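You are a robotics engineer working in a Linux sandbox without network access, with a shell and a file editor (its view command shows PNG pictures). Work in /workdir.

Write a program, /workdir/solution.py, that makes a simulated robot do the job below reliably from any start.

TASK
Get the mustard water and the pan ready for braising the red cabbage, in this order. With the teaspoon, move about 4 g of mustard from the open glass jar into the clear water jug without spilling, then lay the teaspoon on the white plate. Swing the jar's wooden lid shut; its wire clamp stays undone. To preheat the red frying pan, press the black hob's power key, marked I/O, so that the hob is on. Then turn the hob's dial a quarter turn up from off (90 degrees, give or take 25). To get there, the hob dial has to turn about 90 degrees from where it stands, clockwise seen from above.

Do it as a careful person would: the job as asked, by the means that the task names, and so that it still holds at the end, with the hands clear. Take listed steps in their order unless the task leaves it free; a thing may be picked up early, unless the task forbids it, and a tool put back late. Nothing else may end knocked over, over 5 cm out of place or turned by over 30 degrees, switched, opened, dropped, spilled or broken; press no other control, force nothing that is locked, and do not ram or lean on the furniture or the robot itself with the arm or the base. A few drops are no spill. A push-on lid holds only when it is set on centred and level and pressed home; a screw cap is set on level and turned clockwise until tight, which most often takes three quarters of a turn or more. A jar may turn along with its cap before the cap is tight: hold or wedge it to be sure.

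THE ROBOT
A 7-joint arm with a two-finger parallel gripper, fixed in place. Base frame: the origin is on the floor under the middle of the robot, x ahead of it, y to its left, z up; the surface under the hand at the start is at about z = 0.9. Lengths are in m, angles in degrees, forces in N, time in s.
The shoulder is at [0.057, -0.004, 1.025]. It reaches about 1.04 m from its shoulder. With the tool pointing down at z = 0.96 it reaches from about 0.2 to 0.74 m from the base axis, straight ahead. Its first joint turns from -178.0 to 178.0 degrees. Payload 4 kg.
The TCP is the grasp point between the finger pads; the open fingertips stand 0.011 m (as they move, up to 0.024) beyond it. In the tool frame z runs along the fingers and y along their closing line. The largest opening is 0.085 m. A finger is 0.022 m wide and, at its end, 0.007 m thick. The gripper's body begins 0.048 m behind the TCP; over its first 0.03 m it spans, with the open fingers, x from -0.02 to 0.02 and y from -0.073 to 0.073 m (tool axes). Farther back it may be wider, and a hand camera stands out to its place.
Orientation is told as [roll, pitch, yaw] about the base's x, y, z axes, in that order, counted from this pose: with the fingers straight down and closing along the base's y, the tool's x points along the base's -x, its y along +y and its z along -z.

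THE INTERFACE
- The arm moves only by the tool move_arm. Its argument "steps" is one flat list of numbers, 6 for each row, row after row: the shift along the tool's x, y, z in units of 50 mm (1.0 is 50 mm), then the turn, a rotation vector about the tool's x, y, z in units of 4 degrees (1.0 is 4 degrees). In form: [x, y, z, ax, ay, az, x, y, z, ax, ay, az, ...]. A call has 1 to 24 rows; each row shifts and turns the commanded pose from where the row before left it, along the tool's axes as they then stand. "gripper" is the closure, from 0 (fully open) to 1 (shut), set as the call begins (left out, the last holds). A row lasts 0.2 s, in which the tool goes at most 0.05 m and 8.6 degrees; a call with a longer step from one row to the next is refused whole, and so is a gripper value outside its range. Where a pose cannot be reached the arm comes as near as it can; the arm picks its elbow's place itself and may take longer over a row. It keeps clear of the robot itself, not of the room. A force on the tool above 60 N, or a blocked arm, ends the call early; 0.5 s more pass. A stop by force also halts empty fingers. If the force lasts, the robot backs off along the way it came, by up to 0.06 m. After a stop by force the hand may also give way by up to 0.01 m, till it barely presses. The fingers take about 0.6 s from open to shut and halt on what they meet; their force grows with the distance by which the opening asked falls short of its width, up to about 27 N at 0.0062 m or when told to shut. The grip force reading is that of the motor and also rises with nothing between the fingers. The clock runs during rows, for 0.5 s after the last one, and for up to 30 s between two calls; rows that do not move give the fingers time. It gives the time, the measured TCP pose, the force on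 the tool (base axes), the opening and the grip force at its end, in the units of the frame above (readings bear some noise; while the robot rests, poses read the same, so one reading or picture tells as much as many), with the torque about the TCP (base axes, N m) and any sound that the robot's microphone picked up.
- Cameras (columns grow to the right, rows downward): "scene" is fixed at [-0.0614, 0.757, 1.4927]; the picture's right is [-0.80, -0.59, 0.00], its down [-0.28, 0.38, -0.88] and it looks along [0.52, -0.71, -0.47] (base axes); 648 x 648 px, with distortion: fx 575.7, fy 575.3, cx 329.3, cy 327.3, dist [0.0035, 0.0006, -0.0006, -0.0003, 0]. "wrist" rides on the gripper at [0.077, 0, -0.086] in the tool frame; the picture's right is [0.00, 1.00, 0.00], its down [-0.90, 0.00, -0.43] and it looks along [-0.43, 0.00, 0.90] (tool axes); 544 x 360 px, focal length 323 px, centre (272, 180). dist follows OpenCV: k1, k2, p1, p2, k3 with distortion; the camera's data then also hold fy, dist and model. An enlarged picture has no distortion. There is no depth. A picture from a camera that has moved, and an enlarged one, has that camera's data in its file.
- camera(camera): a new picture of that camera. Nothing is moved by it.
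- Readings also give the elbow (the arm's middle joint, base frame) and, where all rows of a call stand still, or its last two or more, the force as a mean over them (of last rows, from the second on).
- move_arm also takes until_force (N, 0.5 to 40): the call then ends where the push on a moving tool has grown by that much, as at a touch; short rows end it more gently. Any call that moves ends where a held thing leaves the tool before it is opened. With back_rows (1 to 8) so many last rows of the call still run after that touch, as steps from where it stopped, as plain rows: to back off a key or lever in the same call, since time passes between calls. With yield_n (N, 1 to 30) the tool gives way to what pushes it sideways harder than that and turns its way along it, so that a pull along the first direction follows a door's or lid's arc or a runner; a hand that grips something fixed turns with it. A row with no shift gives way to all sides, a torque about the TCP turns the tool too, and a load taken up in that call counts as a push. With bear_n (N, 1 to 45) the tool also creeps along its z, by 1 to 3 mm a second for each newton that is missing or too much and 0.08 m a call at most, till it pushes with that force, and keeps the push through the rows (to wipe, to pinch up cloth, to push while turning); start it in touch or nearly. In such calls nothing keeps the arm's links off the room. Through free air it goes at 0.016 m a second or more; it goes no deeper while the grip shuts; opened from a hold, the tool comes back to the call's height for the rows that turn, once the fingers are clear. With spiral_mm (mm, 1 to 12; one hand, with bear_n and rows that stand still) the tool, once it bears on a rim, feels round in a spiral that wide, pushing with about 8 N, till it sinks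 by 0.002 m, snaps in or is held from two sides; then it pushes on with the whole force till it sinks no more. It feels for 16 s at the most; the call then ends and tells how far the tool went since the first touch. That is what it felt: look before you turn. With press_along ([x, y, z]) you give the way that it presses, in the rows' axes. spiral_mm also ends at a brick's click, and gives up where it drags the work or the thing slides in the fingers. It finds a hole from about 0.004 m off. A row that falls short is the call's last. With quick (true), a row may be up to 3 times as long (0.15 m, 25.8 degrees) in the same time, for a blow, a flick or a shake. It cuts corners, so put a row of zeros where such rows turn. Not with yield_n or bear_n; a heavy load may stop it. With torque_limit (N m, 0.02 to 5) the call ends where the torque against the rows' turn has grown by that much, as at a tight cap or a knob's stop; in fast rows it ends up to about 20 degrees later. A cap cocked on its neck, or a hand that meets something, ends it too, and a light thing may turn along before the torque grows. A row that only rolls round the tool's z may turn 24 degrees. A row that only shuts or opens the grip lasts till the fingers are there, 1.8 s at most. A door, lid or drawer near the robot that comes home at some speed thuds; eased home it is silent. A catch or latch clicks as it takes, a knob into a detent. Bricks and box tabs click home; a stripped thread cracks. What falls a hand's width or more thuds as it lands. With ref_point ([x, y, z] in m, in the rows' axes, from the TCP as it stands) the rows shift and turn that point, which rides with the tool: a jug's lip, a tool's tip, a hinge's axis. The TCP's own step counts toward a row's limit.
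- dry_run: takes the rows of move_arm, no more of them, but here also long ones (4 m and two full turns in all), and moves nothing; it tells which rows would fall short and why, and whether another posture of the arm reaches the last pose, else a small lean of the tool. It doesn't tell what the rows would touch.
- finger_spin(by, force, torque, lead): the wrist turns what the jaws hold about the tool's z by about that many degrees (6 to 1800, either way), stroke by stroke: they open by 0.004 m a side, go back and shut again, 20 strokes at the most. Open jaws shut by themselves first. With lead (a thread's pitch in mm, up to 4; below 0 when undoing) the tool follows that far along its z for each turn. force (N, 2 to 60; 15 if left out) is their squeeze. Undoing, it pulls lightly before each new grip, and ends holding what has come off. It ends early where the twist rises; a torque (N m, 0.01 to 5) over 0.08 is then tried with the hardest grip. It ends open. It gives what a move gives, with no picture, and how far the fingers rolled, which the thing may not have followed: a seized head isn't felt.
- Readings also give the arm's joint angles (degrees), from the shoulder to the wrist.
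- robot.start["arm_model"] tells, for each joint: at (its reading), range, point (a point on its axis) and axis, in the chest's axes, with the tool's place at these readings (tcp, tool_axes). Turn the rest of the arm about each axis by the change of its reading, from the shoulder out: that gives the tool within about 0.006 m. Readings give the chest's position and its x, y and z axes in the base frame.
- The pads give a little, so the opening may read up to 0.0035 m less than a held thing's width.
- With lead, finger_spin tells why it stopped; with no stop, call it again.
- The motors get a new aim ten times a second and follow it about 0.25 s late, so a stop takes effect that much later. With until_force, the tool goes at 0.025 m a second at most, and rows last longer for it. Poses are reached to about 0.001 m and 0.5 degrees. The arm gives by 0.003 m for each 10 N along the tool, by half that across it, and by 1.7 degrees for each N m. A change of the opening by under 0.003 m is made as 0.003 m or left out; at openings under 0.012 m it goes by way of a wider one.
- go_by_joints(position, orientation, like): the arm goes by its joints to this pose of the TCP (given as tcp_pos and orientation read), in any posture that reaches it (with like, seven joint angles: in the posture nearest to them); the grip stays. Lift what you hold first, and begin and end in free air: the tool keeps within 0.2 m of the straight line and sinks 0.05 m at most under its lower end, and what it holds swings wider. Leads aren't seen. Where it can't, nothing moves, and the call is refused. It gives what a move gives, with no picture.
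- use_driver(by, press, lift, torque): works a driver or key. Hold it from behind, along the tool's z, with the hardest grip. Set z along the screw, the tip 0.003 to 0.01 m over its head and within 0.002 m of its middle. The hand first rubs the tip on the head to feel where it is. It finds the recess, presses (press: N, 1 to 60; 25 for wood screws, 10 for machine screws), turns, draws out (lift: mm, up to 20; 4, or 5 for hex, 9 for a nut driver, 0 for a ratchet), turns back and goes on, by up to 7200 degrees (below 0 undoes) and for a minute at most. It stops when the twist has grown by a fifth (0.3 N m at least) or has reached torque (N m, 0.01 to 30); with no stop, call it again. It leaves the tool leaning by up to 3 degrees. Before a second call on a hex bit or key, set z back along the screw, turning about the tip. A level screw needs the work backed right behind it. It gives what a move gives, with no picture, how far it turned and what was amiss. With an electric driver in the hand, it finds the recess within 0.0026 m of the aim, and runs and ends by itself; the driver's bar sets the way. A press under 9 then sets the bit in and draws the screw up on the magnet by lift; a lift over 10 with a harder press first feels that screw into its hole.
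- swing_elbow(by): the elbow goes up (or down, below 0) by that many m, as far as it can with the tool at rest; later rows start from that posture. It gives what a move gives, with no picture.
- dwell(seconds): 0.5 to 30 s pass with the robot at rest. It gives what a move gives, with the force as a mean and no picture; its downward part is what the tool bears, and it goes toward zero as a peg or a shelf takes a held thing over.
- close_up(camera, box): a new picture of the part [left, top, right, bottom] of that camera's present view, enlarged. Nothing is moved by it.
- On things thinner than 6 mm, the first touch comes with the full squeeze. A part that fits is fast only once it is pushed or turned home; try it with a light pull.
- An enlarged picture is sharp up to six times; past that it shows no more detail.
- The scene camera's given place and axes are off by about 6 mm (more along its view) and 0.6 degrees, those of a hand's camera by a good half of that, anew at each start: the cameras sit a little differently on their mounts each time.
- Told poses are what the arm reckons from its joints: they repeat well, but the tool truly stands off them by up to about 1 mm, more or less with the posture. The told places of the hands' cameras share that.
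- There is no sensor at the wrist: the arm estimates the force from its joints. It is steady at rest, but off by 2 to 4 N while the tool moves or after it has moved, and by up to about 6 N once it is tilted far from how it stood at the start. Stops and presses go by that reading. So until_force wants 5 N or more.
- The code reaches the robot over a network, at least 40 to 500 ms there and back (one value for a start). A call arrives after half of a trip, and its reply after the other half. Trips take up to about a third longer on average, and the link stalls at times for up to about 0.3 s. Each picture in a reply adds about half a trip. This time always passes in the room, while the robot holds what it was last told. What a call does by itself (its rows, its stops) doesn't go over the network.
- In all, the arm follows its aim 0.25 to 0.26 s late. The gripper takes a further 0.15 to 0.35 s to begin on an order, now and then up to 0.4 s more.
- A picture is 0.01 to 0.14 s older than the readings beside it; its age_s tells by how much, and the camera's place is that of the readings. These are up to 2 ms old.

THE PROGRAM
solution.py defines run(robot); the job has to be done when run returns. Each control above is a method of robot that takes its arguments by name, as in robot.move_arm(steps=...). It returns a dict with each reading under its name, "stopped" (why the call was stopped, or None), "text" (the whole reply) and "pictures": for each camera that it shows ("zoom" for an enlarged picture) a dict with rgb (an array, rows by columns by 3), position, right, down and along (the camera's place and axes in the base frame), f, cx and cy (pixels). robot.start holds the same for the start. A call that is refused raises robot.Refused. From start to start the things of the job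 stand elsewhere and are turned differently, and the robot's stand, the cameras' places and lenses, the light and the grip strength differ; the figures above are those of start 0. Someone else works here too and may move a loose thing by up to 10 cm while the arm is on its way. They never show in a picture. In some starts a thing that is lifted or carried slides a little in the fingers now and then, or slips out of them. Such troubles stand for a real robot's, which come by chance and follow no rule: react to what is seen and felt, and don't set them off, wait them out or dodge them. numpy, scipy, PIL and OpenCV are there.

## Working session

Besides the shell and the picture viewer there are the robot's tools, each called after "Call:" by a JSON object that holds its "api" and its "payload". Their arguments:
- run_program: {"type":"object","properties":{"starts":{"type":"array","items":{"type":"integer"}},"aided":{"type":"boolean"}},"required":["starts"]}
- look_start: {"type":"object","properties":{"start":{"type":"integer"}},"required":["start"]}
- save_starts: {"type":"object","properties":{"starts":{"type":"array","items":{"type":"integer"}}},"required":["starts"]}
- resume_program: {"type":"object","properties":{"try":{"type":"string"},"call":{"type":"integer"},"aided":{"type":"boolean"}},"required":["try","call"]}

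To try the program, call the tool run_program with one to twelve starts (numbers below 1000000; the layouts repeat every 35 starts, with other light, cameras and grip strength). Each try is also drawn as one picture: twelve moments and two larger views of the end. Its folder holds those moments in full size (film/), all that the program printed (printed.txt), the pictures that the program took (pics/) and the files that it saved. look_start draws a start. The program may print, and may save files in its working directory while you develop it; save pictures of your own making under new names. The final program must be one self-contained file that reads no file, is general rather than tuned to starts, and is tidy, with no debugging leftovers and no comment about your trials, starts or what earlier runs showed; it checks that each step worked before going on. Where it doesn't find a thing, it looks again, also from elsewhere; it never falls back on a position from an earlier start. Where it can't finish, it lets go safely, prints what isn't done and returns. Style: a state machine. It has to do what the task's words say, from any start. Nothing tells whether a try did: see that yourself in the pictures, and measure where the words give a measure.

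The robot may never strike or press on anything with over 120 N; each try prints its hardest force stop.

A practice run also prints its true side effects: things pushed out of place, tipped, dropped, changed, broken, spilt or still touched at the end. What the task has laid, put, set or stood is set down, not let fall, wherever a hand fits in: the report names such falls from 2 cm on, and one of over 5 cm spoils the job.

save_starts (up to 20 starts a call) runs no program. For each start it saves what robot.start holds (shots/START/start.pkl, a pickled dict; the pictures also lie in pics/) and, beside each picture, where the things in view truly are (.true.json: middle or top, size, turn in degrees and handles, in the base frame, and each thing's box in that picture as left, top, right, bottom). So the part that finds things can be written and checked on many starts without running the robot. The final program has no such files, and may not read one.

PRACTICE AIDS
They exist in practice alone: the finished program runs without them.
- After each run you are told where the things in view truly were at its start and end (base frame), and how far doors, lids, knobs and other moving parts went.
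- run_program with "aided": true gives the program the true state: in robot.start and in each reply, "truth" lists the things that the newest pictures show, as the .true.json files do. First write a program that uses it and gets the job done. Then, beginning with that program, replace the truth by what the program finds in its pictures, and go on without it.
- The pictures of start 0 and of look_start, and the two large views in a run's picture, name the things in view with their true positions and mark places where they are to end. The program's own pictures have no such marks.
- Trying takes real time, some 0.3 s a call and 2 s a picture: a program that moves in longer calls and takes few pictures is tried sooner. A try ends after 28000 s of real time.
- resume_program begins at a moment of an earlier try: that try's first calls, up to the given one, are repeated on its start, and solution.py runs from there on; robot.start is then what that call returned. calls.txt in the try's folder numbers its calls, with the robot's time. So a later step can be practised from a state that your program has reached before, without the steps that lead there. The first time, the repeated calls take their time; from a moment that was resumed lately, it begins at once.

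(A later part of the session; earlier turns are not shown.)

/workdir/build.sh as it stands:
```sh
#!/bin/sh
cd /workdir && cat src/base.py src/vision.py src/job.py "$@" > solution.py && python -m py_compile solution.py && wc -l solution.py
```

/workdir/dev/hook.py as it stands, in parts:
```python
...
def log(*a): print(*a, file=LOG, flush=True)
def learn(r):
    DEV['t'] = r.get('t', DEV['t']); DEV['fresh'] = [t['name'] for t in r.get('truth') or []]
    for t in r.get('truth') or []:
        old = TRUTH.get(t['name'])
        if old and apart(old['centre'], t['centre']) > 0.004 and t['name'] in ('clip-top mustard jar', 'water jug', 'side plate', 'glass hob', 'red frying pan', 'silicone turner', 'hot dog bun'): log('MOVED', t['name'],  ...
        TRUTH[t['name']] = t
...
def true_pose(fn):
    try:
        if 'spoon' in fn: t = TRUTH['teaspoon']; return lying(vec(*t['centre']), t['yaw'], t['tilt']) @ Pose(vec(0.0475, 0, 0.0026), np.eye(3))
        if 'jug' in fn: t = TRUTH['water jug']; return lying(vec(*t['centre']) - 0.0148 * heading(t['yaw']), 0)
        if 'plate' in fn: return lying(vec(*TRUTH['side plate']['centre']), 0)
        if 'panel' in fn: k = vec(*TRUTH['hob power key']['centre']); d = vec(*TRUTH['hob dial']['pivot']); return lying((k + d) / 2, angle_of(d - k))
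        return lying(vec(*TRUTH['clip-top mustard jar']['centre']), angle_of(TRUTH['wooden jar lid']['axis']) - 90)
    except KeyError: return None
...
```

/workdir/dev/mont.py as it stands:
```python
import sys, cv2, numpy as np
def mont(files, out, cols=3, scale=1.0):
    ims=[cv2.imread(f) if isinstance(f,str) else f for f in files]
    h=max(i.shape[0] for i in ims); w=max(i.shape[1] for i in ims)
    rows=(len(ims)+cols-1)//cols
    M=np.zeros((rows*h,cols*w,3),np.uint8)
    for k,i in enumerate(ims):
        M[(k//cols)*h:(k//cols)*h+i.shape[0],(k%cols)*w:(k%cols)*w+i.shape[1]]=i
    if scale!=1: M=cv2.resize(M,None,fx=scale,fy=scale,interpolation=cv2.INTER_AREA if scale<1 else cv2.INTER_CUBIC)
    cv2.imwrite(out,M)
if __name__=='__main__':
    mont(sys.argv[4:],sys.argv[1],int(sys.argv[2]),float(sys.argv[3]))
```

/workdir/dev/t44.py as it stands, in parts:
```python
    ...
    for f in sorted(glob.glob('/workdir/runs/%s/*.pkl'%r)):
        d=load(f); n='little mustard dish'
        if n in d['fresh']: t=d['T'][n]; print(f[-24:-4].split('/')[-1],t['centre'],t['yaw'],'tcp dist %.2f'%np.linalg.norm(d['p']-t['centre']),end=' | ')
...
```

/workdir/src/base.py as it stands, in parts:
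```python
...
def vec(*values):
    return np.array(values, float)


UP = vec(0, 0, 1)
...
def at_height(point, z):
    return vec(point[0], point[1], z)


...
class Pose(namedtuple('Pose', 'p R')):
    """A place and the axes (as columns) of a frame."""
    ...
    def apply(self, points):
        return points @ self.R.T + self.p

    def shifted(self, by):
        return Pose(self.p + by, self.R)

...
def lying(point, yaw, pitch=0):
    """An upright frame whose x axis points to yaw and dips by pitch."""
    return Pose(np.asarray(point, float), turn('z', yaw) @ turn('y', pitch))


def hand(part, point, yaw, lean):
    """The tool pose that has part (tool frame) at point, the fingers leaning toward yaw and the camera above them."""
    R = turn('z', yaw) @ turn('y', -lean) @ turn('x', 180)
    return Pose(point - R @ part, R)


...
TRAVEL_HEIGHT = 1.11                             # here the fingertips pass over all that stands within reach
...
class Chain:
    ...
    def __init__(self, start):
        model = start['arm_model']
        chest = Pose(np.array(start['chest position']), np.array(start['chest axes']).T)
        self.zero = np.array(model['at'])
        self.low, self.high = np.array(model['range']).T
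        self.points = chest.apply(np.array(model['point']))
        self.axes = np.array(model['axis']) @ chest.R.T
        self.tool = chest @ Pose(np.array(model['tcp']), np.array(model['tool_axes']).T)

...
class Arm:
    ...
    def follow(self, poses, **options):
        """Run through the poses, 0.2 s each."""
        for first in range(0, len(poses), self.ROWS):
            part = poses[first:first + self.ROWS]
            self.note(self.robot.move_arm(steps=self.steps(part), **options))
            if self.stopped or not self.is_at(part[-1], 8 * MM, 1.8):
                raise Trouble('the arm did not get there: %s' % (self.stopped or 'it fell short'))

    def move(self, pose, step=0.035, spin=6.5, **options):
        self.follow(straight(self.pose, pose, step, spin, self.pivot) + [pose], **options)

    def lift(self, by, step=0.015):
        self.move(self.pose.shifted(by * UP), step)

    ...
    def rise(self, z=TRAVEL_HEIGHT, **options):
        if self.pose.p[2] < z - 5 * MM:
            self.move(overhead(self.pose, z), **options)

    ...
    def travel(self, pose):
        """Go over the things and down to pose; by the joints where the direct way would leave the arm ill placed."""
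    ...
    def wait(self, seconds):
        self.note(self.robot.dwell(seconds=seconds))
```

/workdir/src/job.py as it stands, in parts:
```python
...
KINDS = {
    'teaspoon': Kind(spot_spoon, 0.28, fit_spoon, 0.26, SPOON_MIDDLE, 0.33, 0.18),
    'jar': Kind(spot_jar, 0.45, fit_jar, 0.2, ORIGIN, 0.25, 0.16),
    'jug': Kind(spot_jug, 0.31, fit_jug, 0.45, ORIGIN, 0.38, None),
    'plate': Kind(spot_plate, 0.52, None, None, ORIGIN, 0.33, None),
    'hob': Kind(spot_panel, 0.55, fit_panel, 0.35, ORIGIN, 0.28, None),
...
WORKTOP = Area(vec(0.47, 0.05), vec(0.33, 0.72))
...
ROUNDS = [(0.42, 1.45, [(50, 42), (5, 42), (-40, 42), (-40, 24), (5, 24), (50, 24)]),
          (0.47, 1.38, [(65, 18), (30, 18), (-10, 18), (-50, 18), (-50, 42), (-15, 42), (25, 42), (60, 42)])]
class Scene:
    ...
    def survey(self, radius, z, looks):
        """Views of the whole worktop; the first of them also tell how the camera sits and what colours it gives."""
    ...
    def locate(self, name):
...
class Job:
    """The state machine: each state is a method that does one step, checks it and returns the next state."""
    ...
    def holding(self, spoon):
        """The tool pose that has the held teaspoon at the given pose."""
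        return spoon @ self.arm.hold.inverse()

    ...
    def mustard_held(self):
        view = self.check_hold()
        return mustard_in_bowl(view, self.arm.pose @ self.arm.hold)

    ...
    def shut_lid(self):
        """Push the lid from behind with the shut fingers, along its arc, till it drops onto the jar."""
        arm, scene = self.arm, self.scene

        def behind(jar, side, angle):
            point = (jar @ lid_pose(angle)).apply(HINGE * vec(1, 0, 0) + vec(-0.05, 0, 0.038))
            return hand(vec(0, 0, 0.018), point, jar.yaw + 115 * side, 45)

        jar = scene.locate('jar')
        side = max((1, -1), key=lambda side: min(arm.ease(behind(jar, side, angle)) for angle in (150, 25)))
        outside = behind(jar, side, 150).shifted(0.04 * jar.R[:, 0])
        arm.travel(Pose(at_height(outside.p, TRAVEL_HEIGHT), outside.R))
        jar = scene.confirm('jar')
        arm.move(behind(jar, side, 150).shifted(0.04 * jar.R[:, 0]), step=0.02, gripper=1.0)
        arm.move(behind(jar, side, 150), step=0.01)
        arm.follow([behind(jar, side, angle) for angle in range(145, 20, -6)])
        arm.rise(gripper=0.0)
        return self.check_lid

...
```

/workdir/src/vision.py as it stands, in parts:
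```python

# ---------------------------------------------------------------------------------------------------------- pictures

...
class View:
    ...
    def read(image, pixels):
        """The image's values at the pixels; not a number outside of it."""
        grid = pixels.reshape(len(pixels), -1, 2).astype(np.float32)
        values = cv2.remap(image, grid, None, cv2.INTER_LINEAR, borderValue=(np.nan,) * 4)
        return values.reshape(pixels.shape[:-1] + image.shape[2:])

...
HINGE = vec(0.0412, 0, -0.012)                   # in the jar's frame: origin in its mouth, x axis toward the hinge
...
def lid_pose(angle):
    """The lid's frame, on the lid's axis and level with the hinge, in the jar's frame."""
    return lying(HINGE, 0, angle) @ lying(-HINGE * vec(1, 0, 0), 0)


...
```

```bash
cd /workdir && cat > dev/x_lid.py <<'E'

def lid_only(s):
    a, sc = s.arm, s.scene
    views = sc.survey(*ROUNDS[0])
    for name in ('jar', 'jug', 'hob'): sc.places[name] = KINDS[name].spot(views, WORKTOP)[1]
    def rep(tag):
        s.arm.robot.camera(camera='scene')
        log('DISH', tag, DEV['t'], [(n[:6], TRUTH[n]['centre'], TRUTH[n].get('yaw'), TRUTH[n].get('tilt'), n in DEV['fresh']) for n in ('little mustard dish', 'clip-top mustard jar', 'hot dog bun') if n in TRUTH], TRUTH['wooden jar lid']['now'])
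    def behind(jar, side, angle):
        point = (jar @ lid_pose(angle)).apply(HINGE * vec(1, 0, 0) + vec(-0.05, 0, 0.038))
        return hand(vec(0, 0, 0.018), point, jar.yaw + 115 * side, 45)
    jar = sc.locate('jar'); side = 1
    def pic(tag):
        c = a.robot.start['pictures']['scene']; d = jar.p - 0.04 * UP - c['position']; z = d @ c['along']
        u = c['cx'] + c['f'] * (d @ c['right']) / z; v = c['cy'] + c['f'] * (d @ c['down']) / z; w = 0.14 * c['f'] / z
        u = np.clip(u, w, 648 - w); v = np.clip(v, w, 648 - w)
        r = a.robot.close_up(camera='scene', box=[int(u - w), int(v - w), int(u + w), int(v + w)]); cv2.imwrite('z_%s.png' % tag, r['pictures']['zoom']['rgb'][:, :, ::-1])
        log('DISH', tag, DEV['t'], [(n[:6], TRUTH[n]['centre'], TRUTH[n].get('yaw'), TRUTH[n].get('tilt'), n in DEV['fresh']) for n in ('little mustard dish', 'clip-top mustard jar', 'hot dog bun') if n in TRUTH], TRUTH['wooden jar lid']['now'])
    outside = behind(jar, side, 150).shifted(0.04 * jar.R[:, 0])
    a.travel(Pose(at_height(outside.p, TRAVEL_HEIGHT), outside.R)); pic('a')
    a.move(outside, step=0.02, gripper=1.0); pic('b')
    a.move(behind(jar, side, 150), step=0.01); pic('c')
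    for k, angle in enumerate((130, 110, 90, 70, 50, 30, 25)):
        a.follow([behind(jar, side, x) for x in np.linspace(angle + (20 if angle > 25 else 5), angle, 5)[1:]]); pic('d%d' % k)
    a.rise(gripper=0.0); pic('e')
    for k in range(3): a.wait(10); pic('f%d' % k)
Job.look_around = lid_only
E
./build.sh dev/hook.py dev/x_lid.py
```

```text
1477 solution.py
```

Call:
{"api": "run_program", "payload": {"starts": [0], "aided": true}}

```text
start 0: the program ran to its end; ended at 102 s after 48 calls; force stops 0; side effects: none; picture: runs/014_start0/film.png
truly, at the start (base frame, m): teaspoon middle [0.26, 0.294, 0.907], turned -101.0 degrees; clip-top mustard jar middle [0.65, 0.351, 0.957], turned -76.0 degrees; water jug middle [0.329, 0.067, 0.972], turned -115.0 degrees; side plate middle [0.344, -0.195, 0.91], turned 3.0 degrees; wooden jar lid middle [0.67, 0.272, 1.022], turned to 125.0 degrees (shut 0.0, open 125.0); hob power key middle [0.587, -0.145, 0.952], slid to -0.0 (shut 0.0, open 0.002); hob dial middle [0.587, -0.335, 0.965], turned to 0.0 degrees (shut 0.0, open 235.0); red frying pan middle [0.746, -0.339, 0.995], turned -108.0 degrees; linen drawer middle [0.406, -0.327, 0.768], slid to 0.0 (shut 0.0, open 0.34); glass hob middle [0.735, -0.25, 0.926], turned -90.0 degrees
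truly, at the end (base frame, m): teaspoon middle [0.26, 0.294, 0.907], turned -101.0 degrees; clip-top mustard jar middle [0.65, 0.352, 0.957], turned -74.0 degrees; water jug middle [0.329, 0.067, 0.972], turned -115.0 degrees; side plate middle [0.344, -0.195, 0.91], turned 3.0 degrees; wooden jar lid middle [0.651, 0.351, 1.022], turned to -0.0 degrees (shut 0.0, open 125.0); hob power key middle [0.587, -0.145, 0.952], slid to -0.0 (shut 0.0, open 0.002); hob dial middle [0.587, -0.335, 0.965], turned to 0.0 degrees (shut 0.0, open 235.0); wire clamp lever middle [0.636, 0.403, 1.016], turned to 150.6 degrees (shut 0.0, open 155.0); wire clamp loop middle [0.632, 0.414, 1.004], turned to 235.0 degrees (shut 0.0, open 235.0); wire clamp bow middle [0.628, 0.428, 1.004], slid to -0.0 (shut 0.0, open 0.009); heap of mustard middle [0.578, 0.289, 0.927]; hot dog bun middle [0.656, 0.24, 0.931]; frankfurter sausage middle [0.65, 0.247, 0.927]; little mustard dish middle [0.577, 0.289, 0.918], turned -149.0 degrees; burlap cloth middle [0.664, 0.329, 0.901], its own corners [[0.467, 0.436, 0.901], [0.617, 0.109, 0.901], [0.862, 0.222, 0.901], [0.715, 0.55, 0.901]], 100% lying open; silicone turner middle [0.647, -0.015, 0.908], turned 180.0 degrees
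truly, parts that move: wooden jar lid turns from 0 (shut) to 125 (open) degrees: 125 at the start, -0 to 125 on the way, -0 at the end; hob power key slides from 0 (shut) to 2 (open) mm: -0 at the start, -0 to -0 on the way, -0 at the end; hob dial turns from 0 (shut) to 235 (open) degrees: 0 at the start, 0 to 0 on the way, 0 at the end; linen drawer slides from 0 (shut) to 340 (open) mm: 0 at the start, 0 to 0 on the way, 0 at the end; wire clamp lever turns from 0 (shut) to 155 (open) degrees: 155 at the start, 150.6 to 155 on the way, 150.6 at the end; wire clamp loop turns from 0 (shut) to 235 (open) degrees: 235 at the start, 235 to 235 on the way, 235 at the end; wire clamp bow slides from 0 (shut) to 9 (open) mm: -0 at the start, -0 to -0 on the way, -0 at the end
Not done: the mustard is not in the jug; the teaspoon is not on the plate; the jar is not shut; the hob is not on; the dial is not turned up.
```

```bash
cd /workdir && grep -E "DISH|heard" runs/014_start0/log.txt | cut -c1-230
```

```text
DISH a 45.9 [('little', [0.595, 0.293, 0.918], -92.0, 0, True), ('clip-t', [0.65, 0.351, 0.957], -76.0, 0, True), ('hot do', [0.656, 0.24, 0.931], None, None, True)] 125.0
DISH b 48.6 [('little', [0.595, 0.293, 0.918], -92.0, 0, True), ('clip-t', [0.65, 0.351, 0.957], -76.0, 0, True), ('hot do', [0.656, 0.24, 0.931], None, None, True)] 125.0
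DISH c 50.9 [('little', [0.595, 0.295, 0.918], -173.0, 0, True), ('clip-t', [0.65, 0.352, 0.957], -74.0, 0, True), ('hot do', [0.656, 0.24, 0.931], None, None, True)] 125.0
DISH d0 53.0 [('little', [0.591, 0.295, 0.918], -124.0, 0, True), ('clip-t', [0.65, 0.352, 0.957], -74.0, 0, True), ('hot do', [0.656, 0.24, 0.931], None, None, True)] 120.9
DISH d1 55.1 [('little', [0.591, 0.293, 0.918], -91.0, 0, True), ('clip-t', [0.65, 0.352, 0.957], -74.0, 0, True), ('hot do', [0.656, 0.24, 0.931], None, None, True)] 106.8
DISH d2 57.3 [('little', [0.591, 0.292, 0.918], -69.0, 0, True), ('clip-t', [0.65, 0.352, 0.957], -74.0, 0, True), ('hot do', [0.656, 0.24, 0.931], None, None, True)] 89.8
DISH d3 59.4 [('little', [0.591, 0.291, 0.918], -43.0, 0, True), ('clip-t', [0.65, 0.352, 0.957], -74.0, 0, True), ('hot do', [0.656, 0.24, 0.931], None, None, True)] 71.6
DISH d4 61.6 [('little', [0.592, 0.29, 0.918], -15.0, 0, True), ('clip-t', [0.65, 0.352, 0.957], -74.0, 0, True), ('hot do', [0.656, 0.24, 0.931], None, None, True)] -0.0
DISH d5 63.8 [('little', [0.592, 0.291, 0.918], 28.0, 0, True), ('clip-t', [0.65, 0.352, 0.957], -74.0, 0, True), ('hot do', [0.656, 0.24, 0.931], None, None, True)] -0.0
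DISH d6 66.0 [('little', [0.592, 0.291, 0.918], 50.0, 0, True), ('clip-t', [0.65, 0.352, 0.957], -74.0, 0, True), ('hot do', [0.656, 0.24, 0.931], None, None, True)] -0.0
DISH e 67.9 [('little', [0.591, 0.293, 0.918], 113.0, 0, True), ('clip-t', [0.65, 0.352, 0.957], -74.0, 0, True), ('hot do', [0.656, 0.24, 0.931], None, None, True)] -0.0
DISH f0 79.3 [('little', [0.585, 0.294, 0.918], 145.0, 0, True), ('clip-t', [0.65, 0.352, 0.957], -74.0, 0, True), ('hot do', [0.656, 0.24, 0.931], None, None, True)] -0.0
DISH f1 90.6 [('little', [0.583, 0.292, 0.918], -171.0, 0, True), ('clip-t', [0.65, 0.352, 0.957], -74.0, 0, True), ('hot do', [0.656, 0.24, 0.931], None, None, True)] -0.0
DISH f2 101.9 [('little', [0.577, 0.288, 0.918], -104.0, 0, True), ('clip-t', [0.65, 0.352, 0.957], -74.0, 0, True), ('hot do', [0.656, 0.24, 0.931], None, None, True)] -0.0
```

```bash
cd /workdir && python - <<'E'
import cv2,sys
sys.path.insert(0,'dev')
from mont import mont
mont([cv2.imread('runs/014_start0/z_%s.png'%t) for t in ('b','c','d0','d2')],'view/a.png',2,0.9)
E
grep -A8 "DISH a" runs/014_start0/log.txt | cut -c1-150
```

```text
DISH a 45.9 [('little', [0.595, 0.293, 0.918], -92.0, 0, True), ('clip-t', [0.65, 0.351, 0.957], -76.0, 0, True), ('hot do', [0.656, 0.24, 0.931], Non
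    move t 48.6 [0.6768, 0.2044, 1.0059] q [-1, 28, -14, 96, -42, 21, 65] w 0.0 F [0.4, -0.3, 0.2]  
DISH b 48.6 [('little', [0.595, 0.293, 0.918], -92.0, 0, True), ('clip-t', [0.65, 0.351, 0.957], -76.0, 0, True), ('hot do', [0.656, 0.24, 0.931], Non
    move t 50.9 [0.6672, 0.2422, 1.0063] q [4, 27, -12, 96, -41, 19, 61] w 0.0 F [0.8, -0.8, 0.7]  
DISH c 50.9 [('little', [0.595, 0.295, 0.918], -173.0, 0, True), ('clip-t', [0.65, 0.352, 0.957], -74.0, 0, True), ('hot do', [0.656, 0.24, 0.931], No
    move t 53.0 [0.6659, 0.2432, 1.0274] q [7, 25, -8, 95, -38, 22, 56] w 0.0 F [0.7, -1.2, -1.0]  
DISH d0 53.0 [('little', [0.591, 0.295, 0.918], -124.0, 0, True), ('clip-t', [0.65, 0.352, 0.957], -74.0, 0, True), ('hot do', [0.656, 0.24, 0.931], N
    move t 55.1 [0.6649, 0.252, 1.0486] q [10, 24, -5, 93, -38, 25, 54] w 0.0 F [1.1, 0.6, -0.7]  
DISH d1 55.1 [('little', [0.591, 0.293, 0.918], -91.0, 0, True), ('clip-t', [0.65, 0.352, 0.957], -74.0, 0, True), ('hot do', [0.656, 0.24, 0.931], No
```

View /workdir/view/a.png

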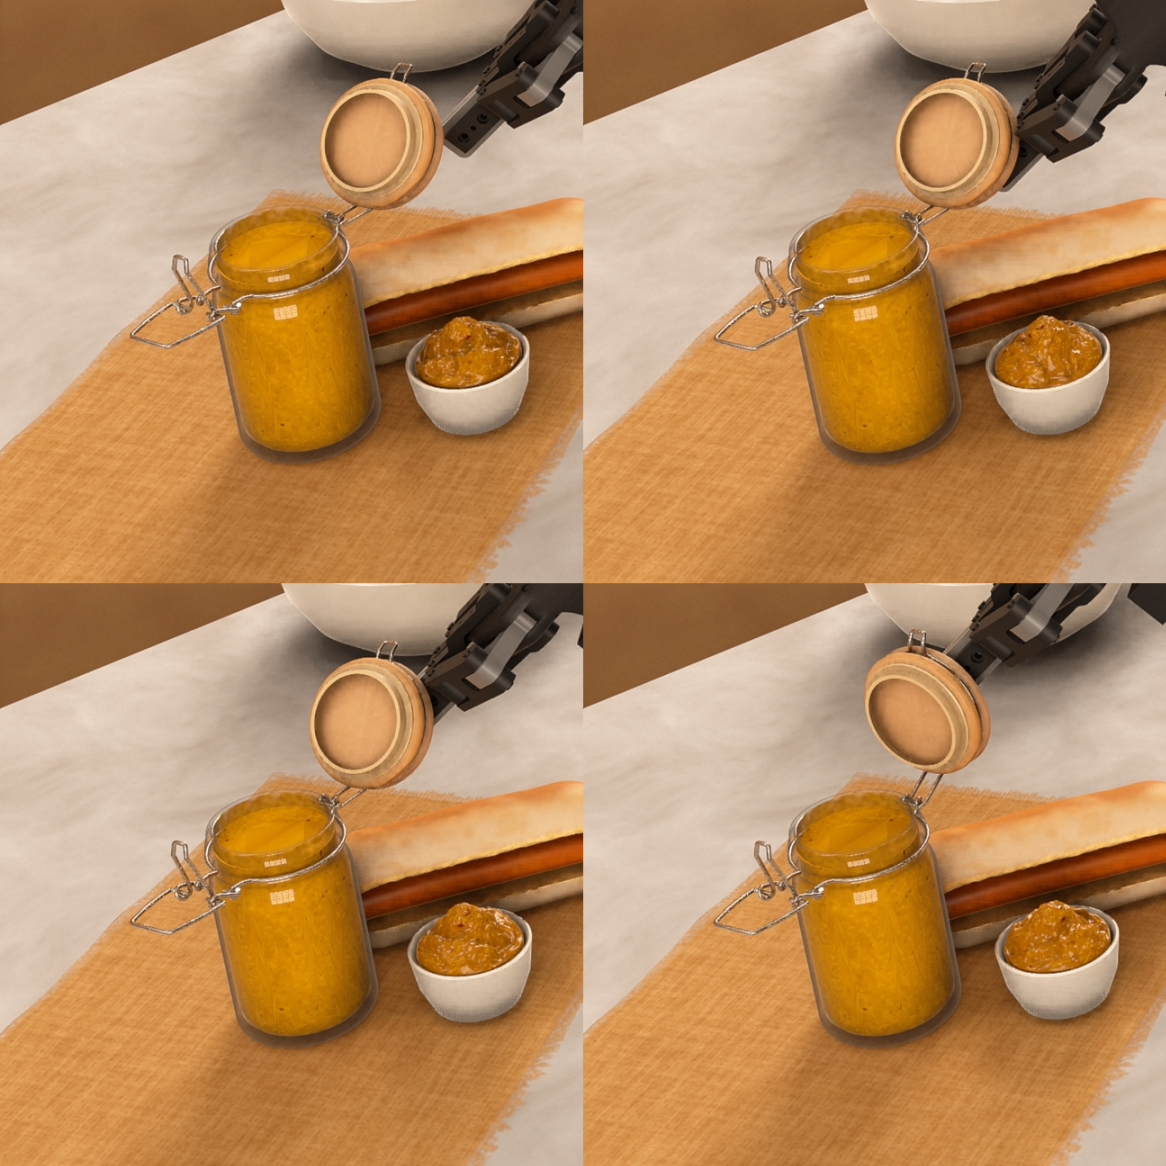

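```bash
cd /workdir && python - <<'E'
s=open('dev/x_lid.py').read()
s=s.replace("vec(-0.05, 0, 0.038))","vec(-0.05, 0, 0.038))")
i=s.index("    outside = behind"); j=s.index("Job.look_around")
s=s[:i]+'''    outside = behind(jar, side, 160).shifted(0.04 * jar.R[:, 0])
    a.travel(Pose(at_height(outside.p, TRAVEL_HEIGHT), outside.R))
    a.move(outside, step=0.02, gripper=1.0); pic('b')
    a.move(behind(jar, side, 160), step=0.01); pic('c')
    last = 160
    for k, angle in enumerate((150, 142, 134, 120, 95, 75, 62, 50)):
        a.follow([behind(jar, side, x) for x in np.linspace(last, angle, 9)[1:]]); pic('d%d_%d' % (k, angle)); last = angle
    a.rise(gripper=0.0); pic('e')
    for k in range(4): a.wait(25); pic('f%d' % k)
'''+s[j:]
open('dev/x_lid.py','w').write(s)
E
./build.sh dev/hook.py dev/x_lid.py
```

```text
1478 solution.py
```

Call:
{"api": "run_program", "payload": {"starts": [0,5], "aided": true}}

```text
start 0: the program ran to its end; ended at 182 s after 51 calls; force stops 0; side effects: none; picture: runs/015_start0/film.png
truly, at the start (base frame, m): teaspoon middle [0.26, 0.294, 0.907], turned -101.0 degrees; clip-top mustard jar middle [0.65, 0.351, 0.957], turned -76.0 degrees; water jug middle [0.329, 0.067, 0.972], turned -115.0 degrees; side plate middle [0.344, -0.195, 0.91], turned 3.0 degrees; wooden jar lid middle [0.67, 0.272, 1.022], turned to 125.0 degrees (shut 0.0, open 125.0); hob power key middle [0.587, -0.145, 0.952], slid to -0.0 (shut 0.0, open 0.002); hob dial middle [0.587, -0.335, 0.965], turned to 0.0 degrees (shut 0.0, open 235.0); red frying pan middle [0.746, -0.339, 0.995], turned -108.0 degrees; linen drawer middle [0.406, -0.327, 0.768], slid to 0.0 (shut 0.0, open 0.34); glass hob middle [0.735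, -0.25, 0.926], turned -90.0 degrees
truly, at the end (base frame, m): teaspoon middle [0.26, 0.294, 0.907], turned -101.0 degrees; clip-top mustard jar middle [0.65, 0.354, 0.957], turned -75.0 degrees; water jug middle [0.329, 0.067, 0.972], turned -115.0 degrees; side plate middle [0.344, -0.195, 0.91], turned 3.0 degrees; wooden jar lid middle [0.651, 0.353, 1.022], turned to -0.0 degrees (shut 0.0, open 125.0); hob power key middle [0.587, -0.145, 0.952], slid to -0.0 (shut 0.0, open 0.002); hob dial middle [0.587, -0.335, 0.965], turned to 0.0 degrees (shut 0.0, open 235.0); wire clamp lever middle [0.637, 0.407, 1.015], turned to 143.6 degrees (shut 0.0, open 155.0); wire clamp loop middle [0.634, 0.417, 1.001], turned to 235.0 degrees (shut 0.0, open 235.0); wire clamp bow middle [0.63, 0.431, 1.0], slid to 0.0 (shut 0.0, open 0.009); hot dog bun middle [0.656, 0.24, 0.931]; heap of mustard middle [0.595, 0.294, 0.927]; frankfurter sausage middle [0.65, 0.247, 0.927]; little mustard dish middle [0.595, 0.294, 0.918], turned 122.0 degrees; burlap cloth middle [0.664, 0.329, 0.901], its own corners [[0.467, 0.436, 0.901], [0.617, 0.109, 0.901], [0.862, 0.222, 0.901], [0.715, 0.55, 0.901]], 100% lying open; silicone turner middle [0.647, -0.015, 0.908], turned 180.0 degrees
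truly, parts that move: wooden jar lid turns from 0 (shut) to 125 (open) degrees: 125 at the start, -0 to 125 on the way, -0 at the end; hob power key slides from 0 (shut) to 2 (open) mm: -0 at the start, -0 to -0 on the way, -0 at the end; hob dial turns from 0 (shut) to 235 (open) degrees: 0 at the start, 0 to 0 on the way, 0 at the end; linen drawer slides from 0 (shut) to 340 (open) mm: 0 at the start, 0 to 0 on the way, 0 at the end; wire clamp lever turns from 0 (shut) to 155 (open) degrees: 155 at the start, 143.6 to 155 on the way, 143.6 at the end; wire clamp loop turns from 0 (shut) to 235 (open) degrees: 235 at the start, 235 to 235 on the way, 235 at the end; wire clamp bow slides from 0 (shut) to 9 (open) mm: -0 at the start, -0 to -0 on the way, 0 at the end
Not done: the mustard is not in the jug; the teaspoon is not on the plate; the jar is not shut; the hob is not on; the dial is not turned up.

start 5: the program ran to its end; ended at 167 s after 51 calls; force stops 0; side effects: none; picture: runs/015_start5/film.png
truly, at the start (base frame, m): teaspoon middle [0.416, 0.401, 0.907], turned -95.0 degrees; clip-top mustard jar middle [0.7, 0.351, 0.957], turned -76.0 degrees; water jug middle [0.352, 0.007, 0.972], turned 100.0 degrees; side plate middle [0.439, -0.278, 0.91], turned -144.0 degrees; wooden jar lid middle [0.72, 0.272, 1.022], turned to 125.0 degrees (shut 0.0, open 125.0); hob power key middle [0.637, -0.145, 0.952], slid to -0.0 (shut 0.0, open 0.002); hob dial middle [0.637, -0.335, 0.965], turned to 0.0 degrees (shut 0.0, open 235.0)
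truly, at the end (base frame, m): teaspoon middle [0.416, 0.401, 0.907], turned -95.0 degrees; clip-top mustard jar middle [0.7, 0.352, 0.957], turned -74.0 degrees; water jug middle [0.352, 0.007, 0.972], turned 100.0 degrees; side plate middle [0.439, -0.278, 0.91], turned -144.0 degrees; wooden jar lid middle [0.701, 0.351, 1.022], turned to -0.0 degrees (shut 0.0, open 125.0); hob power key middle [0.637, -0.145, 0.952], slid to -0.0 (shut 0.0, open 0.002); hob dial middle [0.637, -0.335, 0.965], turned to 0.0 degrees (shut 0.0, open 235.0); wire clamp lever middle [0.686, 0.405, 1.015], turned to 144.4 degrees (shut 0.0, open 155.0); wire clamp loop middle [0.683, 0.415, 1.002], turned to 235.0 degrees (shut 0.0, open 235.0); wire clamp bow middle [0.679, 0.429, 1.0], slid to 0.0 (shut 0.0, open 0.009); hot dog bun middle [0.706, 0.24, 0.931]; heap of mustard middle [0.645, 0.296, 0.927]; frankfurter sausage middle [0.7, 0.247, 0.927]; little mustard dish middle [0.645, 0.295, 0.918], turned -33.0 degrees; burlap cloth middle [0.714, 0.329, 0.901], its own corners [[0.517, 0.436, 0.901], [0.667, 0.109, 0.901], [0.912, 0.222, 0.901], [0.765, 0.55, 0.901]], 100% lying open; silicone turner middle [0.697, -0.015, 0.908], turned -180.0 degrees
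truly, parts that move: wooden jar lid turns from 0 (shut) to 125 (open) degrees: 125 at the start, -0 to 125 on the way, -0 at the end; hob power key slides from 0 (shut) to 2 (open) mm: -0 at the start, -0 to -0 on the way, -0 at the end; hob dial turns from 0 (shut) to 235 (open) degrees: 0 at the start, 0 to 0 on the way, 0 at the end; wire clamp lever turns from 0 (shut) to 155 (open) degrees: 155 at the start, 144.4 to 155 on the way, 144.4 at the end; wire clamp bow slides from 0 (shut) to 9 (open) mm: -0 at the start, -0 to -0 on the way, 0 at the end; wire clamp loop turns from 0 (shut) to 235 (open) degrees: 235 at the start, 235 to 235 on the way, 235 at the end
Not done: the mustard is not in the jug; the teaspoon is not on the plate; the jar is not shut; the hob is not on; the dial is not turned up.
```

```bash
cd /workdir && for r in runs/015*; do grep -E "DISH|heard" $r/log.txt | sed "s/('hot do.*)\]//; s/True//g; s/'//g; s/.*heard/heard/" | cut -c1-130; done
```

```text
DISH b 48.4 [(little, [0.595, 0.293, 0.918], -92.0, 0, ), (clip-t, [0.65, 0.351, 0.957], -76.0, 0, ),  125.0
DISH c 50.9 [(little, [0.595, 0.295, 0.918], 5.0, 0, ), (clip-t, [0.65, 0.354, 0.957], -75.0, 0, ),  121.2
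DISH d0_150 53.7 [(little, [0.595, 0.294, 0.918], 45.0, 0, ), (clip-t, [0.65, 0.354, 0.957], -75.0, 0, ),  117.7
DISH d1_142 56.7 [(little, [0.592, 0.291, 0.918], -39.0, 0, ), (clip-t, [0.65, 0.354, 0.957], -75.0, 0, ),  125.0
DISH d2_134 59.5 [(little, [0.59, 0.292, 0.918], -111.0, 0, ), (clip-t, [0.65, 0.354, 0.957], -75.0, 0, ),  125.0
DISH d3_120 62.4 [(little, [0.591, 0.293, 0.918], -179.0, 0, ), (clip-t, [0.65, 0.354, 0.957], -75.0, 0, ),  116.8
DISH d4_95 65.3 [(little, [0.593, 0.293, 0.918], 114.0, 0, ), (clip-t, [0.65, 0.354, 0.957], -75.0, 0, ),  95.1
DISH d5_75 68.2 [(little, [0.595, 0.29, 0.918], 32.0, 0, ), (clip-t, [0.65, 0.354, 0.957], -75.0, 0, ),  78.5
DISH d6_62 71.2 [(little, [0.594, 0.289, 0.918], -67.0, 0, ), (clip-t, [0.65, 0.354, 0.957], -75.0, 0, ),  66.2
DISH d7_50 74.2 [(little, [0.594, 0.292, 0.918], -159.0, 0, ), (clip-t, [0.65, 0.354, 0.957], -75.0, 0, ),  53.2
DISH e 76.4 [(little, [0.594, 0.292, 0.918], -131.0, 0, ), (clip-t, [0.65, 0.354, 0.957], -75.0, 0, ),  53.1
DISH f0 102.6 [(little, [0.593, 0.294, 0.918], 171.0, 0, ), (clip-t, [0.65, 0.354, 0.957], -75.0, 0, ),  51.8
heard: thud]
DISH f1 128.9 [(little, [0.596, 0.293, 0.918], 63.0, 0, ), (clip-t, [0.65, 0.354, 0.957], -75.0, 0, ),  -0.0
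DISH f2 155.2 [(little, [0.593, 0.291, 0.918], -76.0, 0, ), (clip-t, [0.65, 0.354, 0.957], -75.0, 0, ),  -0.0
DISH f3 181.6 [(little, [0.594, 0.294, 0.918], 165.0, 0, ), (clip-t, [0.65, 0.354, 0.957], -75.0, 0, ),  -0.0
DISH b 42.6 [(little, [0.645, 0.293, 0.918], -92.0, 0, ), (clip-t, [0.7, 0.351, 0.957], -76.0, 0, ),  125.0
DISH c 44.5 [(little, [0.645, 0.293, 0.918], -93.0, 0, ), (clip-t, [0.7, 0.353, 0.957], -75.0, 0, ),  120.6
DISH d0_150 46.8 [(little, [0.645, 0.302, 0.918], 155.0, 0, ), (clip-t, [0.7, 0.353, 0.957], -74.0, 0, ),  116.4
DISH d1_142 49.1 [(little, [0.649, 0.303, 0.918], 81.0, 0, ), (clip-t, [0.7, 0.352, 0.957], -74.0, 0, ),  125.0
DISH d2_134 51.4 [(little, [0.649, 0.302, 0.918], 100.0, 0, ), (clip-t, [0.7, 0.353, 0.957], -74.0, 0, ),  123.5
DISH d3_120 53.6 [(little, [0.648, 0.3, 0.918], 121.0, 0, ), (clip-t, [0.7, 0.353, 0.957], -74.0, 0, ),  115.3
DISH d4_95 55.9 [(little, [0.646, 0.298, 0.918], 140.0, 0, ), (clip-t, [0.7, 0.353, 0.957], -74.0, 0, ),  93.8
DISH d5_75 58.2 [(little, [0.644, 0.296, 0.918], 160.0, 0, ), (clip-t, [0.7, 0.352, 0.957], -74.0, 0, ),  76.7
DISH d6_62 60.5 [(little, [0.642, 0.296, 0.918], -172.0, 0, ), (clip-t, [0.7, 0.352, 0.957], -74.0, 0, ),  64.7
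DISH d7_50 62.8 [(little, [0.641, 0.296, 0.918], -153.0, 0, ), (clip-t, [0.7, 0.352, 0.957], -74.0, 0, ),  52.6
DISH e 63.9 [(little, [0.645, 0.3, 0.918], 45.0, 0, ), (clip-t, [0.7, 0.352, 0.957], -74.0, 0, ),  52.5
DISH f0 89.5 [(little, [0.643, 0.3, 0.918], -141.0, 0, ), (clip-t, [0.7, 0.352, 0.957], -74.0, 0, ),  51.2
heard: thud]
DISH f1 115.2 [(little, [0.648, 0.302, 0.918], 16.0, 0, ), (clip-t, [0.7, 0.352, 0.957], -74.0, 0, ),  -0.0
DISH f2 140.9 [(little, [0.646, 0.3, 0.918], -171.0, 0, ), (clip-t, [0.7, 0.352, 0.957], -74.0, 0, ),  -0.0
DISH f3 166.6 [(little, [0.645, 0.296, 0.918], -25.0, 0, ), (clip-t, [0.7, 0.352, 0.957], -74.0, 0, ),  -0.0
```

```bash
cd /workdir && python - <<'E'
s=open('dev/x_lid.py').read()
s=s.replace("jar.yaw + 115 * side, 45","jar.yaw + 140 * side, 50").replace("160","142").replace("(150, 142, 134, 120, 95, 75, 62, 50)","(134, 120, 95, 70, 45, 25)").replace("for k in range(4): a.wait(25)","for k in range(2): a.wait(30)")
open('dev/x_lid.py','w').write(s)
E
./build.sh dev/hook.py dev/x_lid.py
```

```text
1478 solution.py
```

Call:
{"api": "run_program", "payload": {"starts": [0,12], "aided": true}}

```text
start 0: the program ran to its end; ended at 135 s after 43 calls; force stops 0; side effects: none; picture: runs/016_start0/film.png
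truly, at the start (base frame, m): teaspoon middle [0.26, 0.294, 0.907], turned -101.0 degrees; clip-top mustard jar middle [0.65, 0.351, 0.957], turned -76.0 degrees; water jug middle [0.329, 0.067, 0.972], turned -115.0 degrees; side plate middle [0.344, -0.195, 0.91], turned 3.0 degrees; wooden jar lid middle [0.67, 0.272, 1.022], turned to 125.0 degrees (shut 0.0, open 125.0); hob power key middle [0.587, -0.145, 0.952], slid to -0.0 (shut 0.0, open 0.002); hob dial middle [0.587, -0.335, 0.965], turned to 0.0 degrees (shut 0.0, open 235.0); red frying pan middle [0.746, -0.339, 0.995], turned -108.0 degrees; linen drawer middle [0.406, -0.327, 0.768], slid to 0.0 (shut 0.0, open 0.34); glass hob middle [0.735, -0.25, 0.926], turned -90.0 degrees
truly, at the end (base frame, m): teaspoon middle [0.26, 0.294, 0.907], turned -101.0 degrees; clip-top mustard jar middle [0.65, 0.351, 0.957], turned -76.0 degrees; water jug middle [0.329, 0.067, 0.972], turned -115.0 degrees; side plate middle [0.344, -0.195, 0.91], turned 3.0 degrees; wooden jar lid middle [0.65, 0.35, 1.021], turned to -0.0 degrees (shut 0.0, open 125.0); hob power key middle [0.587, -0.145, 0.952], slid to -0.0 (shut 0.0, open 0.002); hob dial middle [0.587, -0.335, 0.965], turned to 0.0 degrees (shut 0.0, open 235.0); wire clamp lever middle [0.637, 0.403, 1.016], turned to 148.4 degrees (shut 0.0, open 155.0); wire clamp loop middle [0.635, 0.413, 1.003], turned to 235.0 degrees (shut 0.0, open 235.0); wire clamp bow middle [0.631, 0.427, 1.003], slid to 0.0 (shut 0.0, open 0.009); heap of mustard middle [0.591, 0.303, 0.927]; hot dog bun middle [0.656, 0.24, 0.931]; frankfurter sausage middle [0.65, 0.247, 0.927]; little mustard dish middle [0.591, 0.303, 0.918], turned 136.0 degrees; burlap cloth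 middle [0.664, 0.329, 0.901], its own corners [[0.467, 0.436, 0.901], [0.617, 0.109, 0.901], [0.862, 0.222, 0.901], [0.715, 0.55, 0.901]], 100% lying open; silicone turner middle [0.647, -0.015, 0.908], turned 180.0 degrees
truly, parts that move: wooden jar lid turns from 0 (shut) to 125 (open) degrees: 125 at the start, -0 to 125 on the way, -0 at the end; hob power key slides from 0 (shut) to 2 (open) mm: -0 at the start, -0 to -0 on the way, -0 at the end; hob dial turns from 0 (shut) to 235 (open) degrees: 0 at the start, 0 to 0 on the way, 0 at the end; linen drawer slides from 0 (shut) to 340 (open) mm: 0 at the start, 0 to 0 on the way, 0 at the end; wire clamp lever turns from 0 (shut) to 155 (open) degrees: 155 at the start, 148.4 to 155 on the way, 148.4 at the end; wire clamp loop turns from 0 (shut) to 235 (open) degrees: 235 at the start, 235 to 235 on the way, 235 at the end; wire clamp bow slides from 0 (shut) to 9 (open) mm: -0 at the start, -0 to -0 on the way, 0 at the end
Not done: the mustard is not in the jug; the teaspoon is not on the plate; the jar is not shut; the hob is not on; the dial is not turned up.

start 12: the program ran to its end; ended at 135 s after 43 calls; force stops 0; side effects: none; picture: runs/016_start12/film.png
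truly, at the start (base frame, m): teaspoon middle [0.382, 0.126, 0.907], turned -43.0 degrees; clip-top mustard jar middle [0.65, 0.151, 0.957], turned -76.0 degrees; water jug middle [0.339, -0.099, 0.972], turned 9.0 degrees; side plate middle [0.389, -0.435, 0.91], turned -121.0 degrees; wooden jar lid middle [0.67, 0.072, 1.022], turned to 125.0 degrees (shut 0.0, open 125.0); hob power key middle [0.587, -0.345, 0.952], slid to -0.0 (shut 0.0, open 0.002); hob dial middle [0.587, -0.535, 0.965], turned to 0.0 degrees (shut 0.0, open 235.0); heap of mustard middle [0.595, 0.094, 0.927]; little mustard dish middle [0.595, 0.093, 0.918], turned -92.0 degrees; silicone turner middle [0.647, -0.215, 0.908], turned 180.0 degrees
truly, at the end (base frame, m): teaspoon middle [0.382, 0.126, 0.907], turned -43.0 degrees; clip-top mustard jar middle [0.65, 0.151, 0.957], turned -75.0 degrees; water jug middle [0.339, -0.099, 0.972], turned 9.0 degrees; side plate middle [0.389, -0.435, 0.91], turned -121.0 degrees; wooden jar lid middle [0.65, 0.15, 1.022], turned to -0.0 degrees (shut 0.0, open 125.0); hob power key middle [0.587, -0.345, 0.952], slid to -0.0 (shut 0.0, open 0.002); hob dial middle [0.587, -0.535, 0.965], turned to 0.0 degrees (shut 0.0, open 235.0); wire clamp lever middle [0.636, 0.201, 1.017], turned to 154.2 degrees (shut 0.0, open 155.0); wire clamp loop middle [0.633, 0.212, 1.006], turned to 235.0 degrees (shut 0.0, open 235.0); wire clamp bow middle [0.629, 0.226, 1.007], slid to -0.0 (shut 0.0, open 0.009); heap of mustard middle [0.595, 0.093, 0.927]; hot dog bun middle [0.656, 0.04, 0.931]; frankfurter sausage middle [0.65, 0.047, 0.927]; little mustard dish middle [0.595, 0.093, 0.918], turned -97.0 degrees; burlap cloth middle [0.664, 0.129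, 0.901], its own corners [[0.467, 0.236, 0.901], [0.617, -0.091, 0.901], [0.862, 0.022, 0.901], [0.715, 0.35, 0.901]], 100% lying open; silicone turner middle [0.647, -0.215, 0.908], turned 180.0 degrees
truly, parts that move: wooden jar lid turns from 0 (shut) to 125 (open) degrees: 125 at the start, -0 to 125 on the way, -0 at the end; hob power key slides from 0 (shut) to 2 (open) mm: -0 at the start, -0 to -0 on the way, -0 at the end; hob dial turns from 0 (shut) to 235 (open) degrees: 0 at the start, 0 to 0 on the way, 0 at the end; wire clamp lever turns from 0 (shut) to 155 (open) degrees: 155 at the start, 154.2 to 155 on the way, 154.2 at the end; wire clamp loop turns from 0 (shut) to 235 (open) degrees: 235 at the start, 235 to 235 on the way, 235 at the end; wire clamp bow slides from 0 (shut) to 9 (open) mm: -0 at the start, -0 to -0 on the way, -0 at the end
Not done: the mustard is not in the jug; the teaspoon is not on the plate; the jar is not shut; the hob is not on; the dial is not turned up.
```

```bash
cd /workdir && for r in runs/016*; do grep -E "DISH|heard" $r/log.txt | sed "s/('hot do.*)\]//; s/True//g; s/'//g; s/.*heard/heard/" | cut -c1-130; done; grep -A12 "DISH c" runs/016_start12/log.txt | grep move | cut -c1-100
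```

```text
DISH b 50.0 [(little, [0.595, 0.293, 0.918], -92.0, 0, ), (clip-t, [0.65, 0.351, 0.957], -76.0, 0, ),  125.0
DISH c 52.5 [(little, [0.595, 0.293, 0.918], -92.0, 0, ), (clip-t, [0.65, 0.351, 0.957], -76.0, 0, ),  125.0
DISH d0_134 55.4 [(little, [0.595, 0.293, 0.918], -92.0, 0, ), (clip-t, [0.65, 0.351, 0.957], -76.0, 0, ),  125.0
DISH d1_120 58.4 [(little, [0.595, 0.293, 0.918], -93.0, 0, ), (clip-t, [0.65, 0.351, 0.957], -76.0, 0, ),  115.9
DISH d2_95 61.2 [(little, [0.594, 0.303, 0.918], 107.0, 0, ), (clip-t, [0.65, 0.351, 0.957], -76.0, 0, ),  93.1
DISH d3_70 64.2 [(little, [0.59, 0.301, 0.918], -119.0, 0, ), (clip-t, [0.65, 0.351, 0.957], -76.0, 0, ),  70.6
heard: thud]
DISH d4_45 67.2 [(little, [0.593, 0.304, 0.918], 132.0, 0, ), (clip-t, [0.65, 0.351, 0.957], -76.0, 0, ),  -0.0
DISH d5_25 70.0 [(little, [0.594, 0.3, 0.918], 28.0, 0, ), (clip-t, [0.65, 0.351, 0.957], -76.0, 0, ),  -0.0
DISH e 72.0 [(little, [0.593, 0.302, 0.918], 57.0, 0, ), (clip-t, [0.65, 0.351, 0.957], -76.0, 0, ),  -0.0
DISH f0 103.4 [(little, [0.59, 0.297, 0.918], -43.0, 0, ), (clip-t, [0.65, 0.351, 0.957], -76.0, 0, ),  -0.0
DISH f1 134.8 [(little, [0.589, 0.302, 0.918], -172.0, 0, ), (clip-t, [0.65, 0.351, 0.957], -76.0, 0, ),  -0.0
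DISH b 51.0 [(little, [0.595, 0.093, 0.918], -92.0, 0, ), (clip-t, [0.65, 0.151, 0.957], -76.0, 0, ),  125.0
DISH c 53.2 [(little, [0.595, 0.093, 0.918], -92.0, 0, ), (clip-t, [0.65, 0.151, 0.957], -76.0, 0, ),  125.0
DISH d0_134 56.0 [(little, [0.595, 0.093, 0.918], -92.0, 0, ), (clip-t, [0.65, 0.151, 0.957], -76.0, 0, ),  125.0
DISH d1_120 58.8 [(little, [0.595, 0.093, 0.918], -93.0, 0, ), (clip-t, [0.65, 0.151, 0.957], -76.0, 0, ),  116.2
DISH d2_95 61.7 [(little, [0.595, 0.093, 0.918], -97.0, 0, ), (clip-t, [0.65, 0.151, 0.957], -75.0, 0, ),  92.4
DISH d3_70 64.5 [(little, [0.595, 0.093, 0.918], -97.0, 0, ), (clip-t, [0.65, 0.151, 0.957], -75.0, 0, ),  70.9
heard: thud]
DISH d4_45 67.3 [(little, [0.595, 0.093, 0.918], -97.0, 0, ), (clip-t, [0.65, 0.151, 0.957], -75.0, 0, ),  -0.0
DISH d5_25 70.1 [(little, [0.595, 0.093, 0.918], -97.0, 0, ), (clip-t, [0.65, 0.151, 0.957], -75.0, 0, ),  -0.0
DISH e 71.9 [(little, [0.595, 0.093, 0.918], -97.0, 0, ), (clip-t, [0.65, 0.151, 0.957], -75.0, 0, ),  -0.0
DISH f0 103.1 [(little, [0.595, 0.093, 0.918], -97.0, 0, ), (clip-t, [0.65, 0.151, 0.957], -75.0, 0, ),  -0.0
DISH f1 134.3 [(little, [0.595, 0.093, 0.918], -97.0, 0, ), (clip-t, [0.65, 0.151, 0.957], -75.0, 0, ),  -0.0
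    move t 56.0 [0.6701, 0.0382, 1.0224] q [-21, 37, -4, 78, -52, 67, 105] w 0.0 F [-0.4, 0.2, 0.0] 
    move t 58.8 [0.6687, 0.0423, 1.0369] q [-21, 36, -4, 77, -51, 68, 103] w 0.0 F [-1.4, 1.0, -0.5]
    move t 61.7 [0.6656, 0.0577, 1.0586] q [-20, 34, -4, 77, -51, 68, 101] w 0.0 F [0.0, 1.6, -0.8] 
    move t 64.5 [0.6588, 0.0795, 1.0731] q [-18, 31, -4, 79, -51, 67, 99] w 0.0 F [0.4, 0.2, -0.6]  
    move t 67.3 [0.6533, 0.107, 1.0744] q [-15, 30, -5, 81, -51, 64, 97] w 0.0 F [-0.3, 1.9, -0.9]  
    move t 70.1 [0.6473, 0.1271, 1.0686] q [-14, 29, -6, 84, -52, 61, 98] w 0.0 F [-0.2, -0.2, 0.5] 
```

```bash
cd /workdir && python - <<'E'
def sub(f,a,b):
    s=open(f).read(); assert s.count(a)==1,(f,a,s.count(a)); open(f,'w').write(s.replace(a,b))
J='src/job.py'
sub(J,"jar.yaw + 115 * side, 45)","jar.yaw + 140 * side, 50)")
s=open(J).read().replace("behind(jar, side, 150)","behind(jar, side, 142)").replace("(150, 25)","(142, 25)").replace("range(145, 20, -6)","range(137, 24, -4)"); open(J,'w').write(s)
E
grep mustard_in runs/012_start3/log.txt
cat > dev/x_dump.py <<'E'

GRAMS_OFF = 9
def dump(s):
    a = s.arm; P = s.scene.places['jar'].p + vec(-0.2, 0.03, 0); yaw = (a.pose @ a.hold).yaw + 5
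    a.lift(0.03, 0.01)
    a.move(s.holding(lying(at_height(P, 1.08), yaw, 0)), step=0.015); s.mustard_held()
    a.move(s.holding(lying(at_height(P, 0.97), yaw, 20)), step=0.015)
    a.move(s.holding(lying(at_height(P, 0.95), yaw, 75)), step=0.015); a.wait(3); s.mustard_held()
Job.carry = dump
_init = Job.__init__
def init(s, robot):
    _init(s, robot); s.drain = DRAIN; log('DRAIN', DRAIN)
Job.__init__ = init
E
echo "DRAIN = 23" > dev/x_d.py; ./build.sh dev/hook.py dev/x_dump.py dev/x_d.py
```

```text
  mustard_in_bowl 4.494875
1464 solution.py
```

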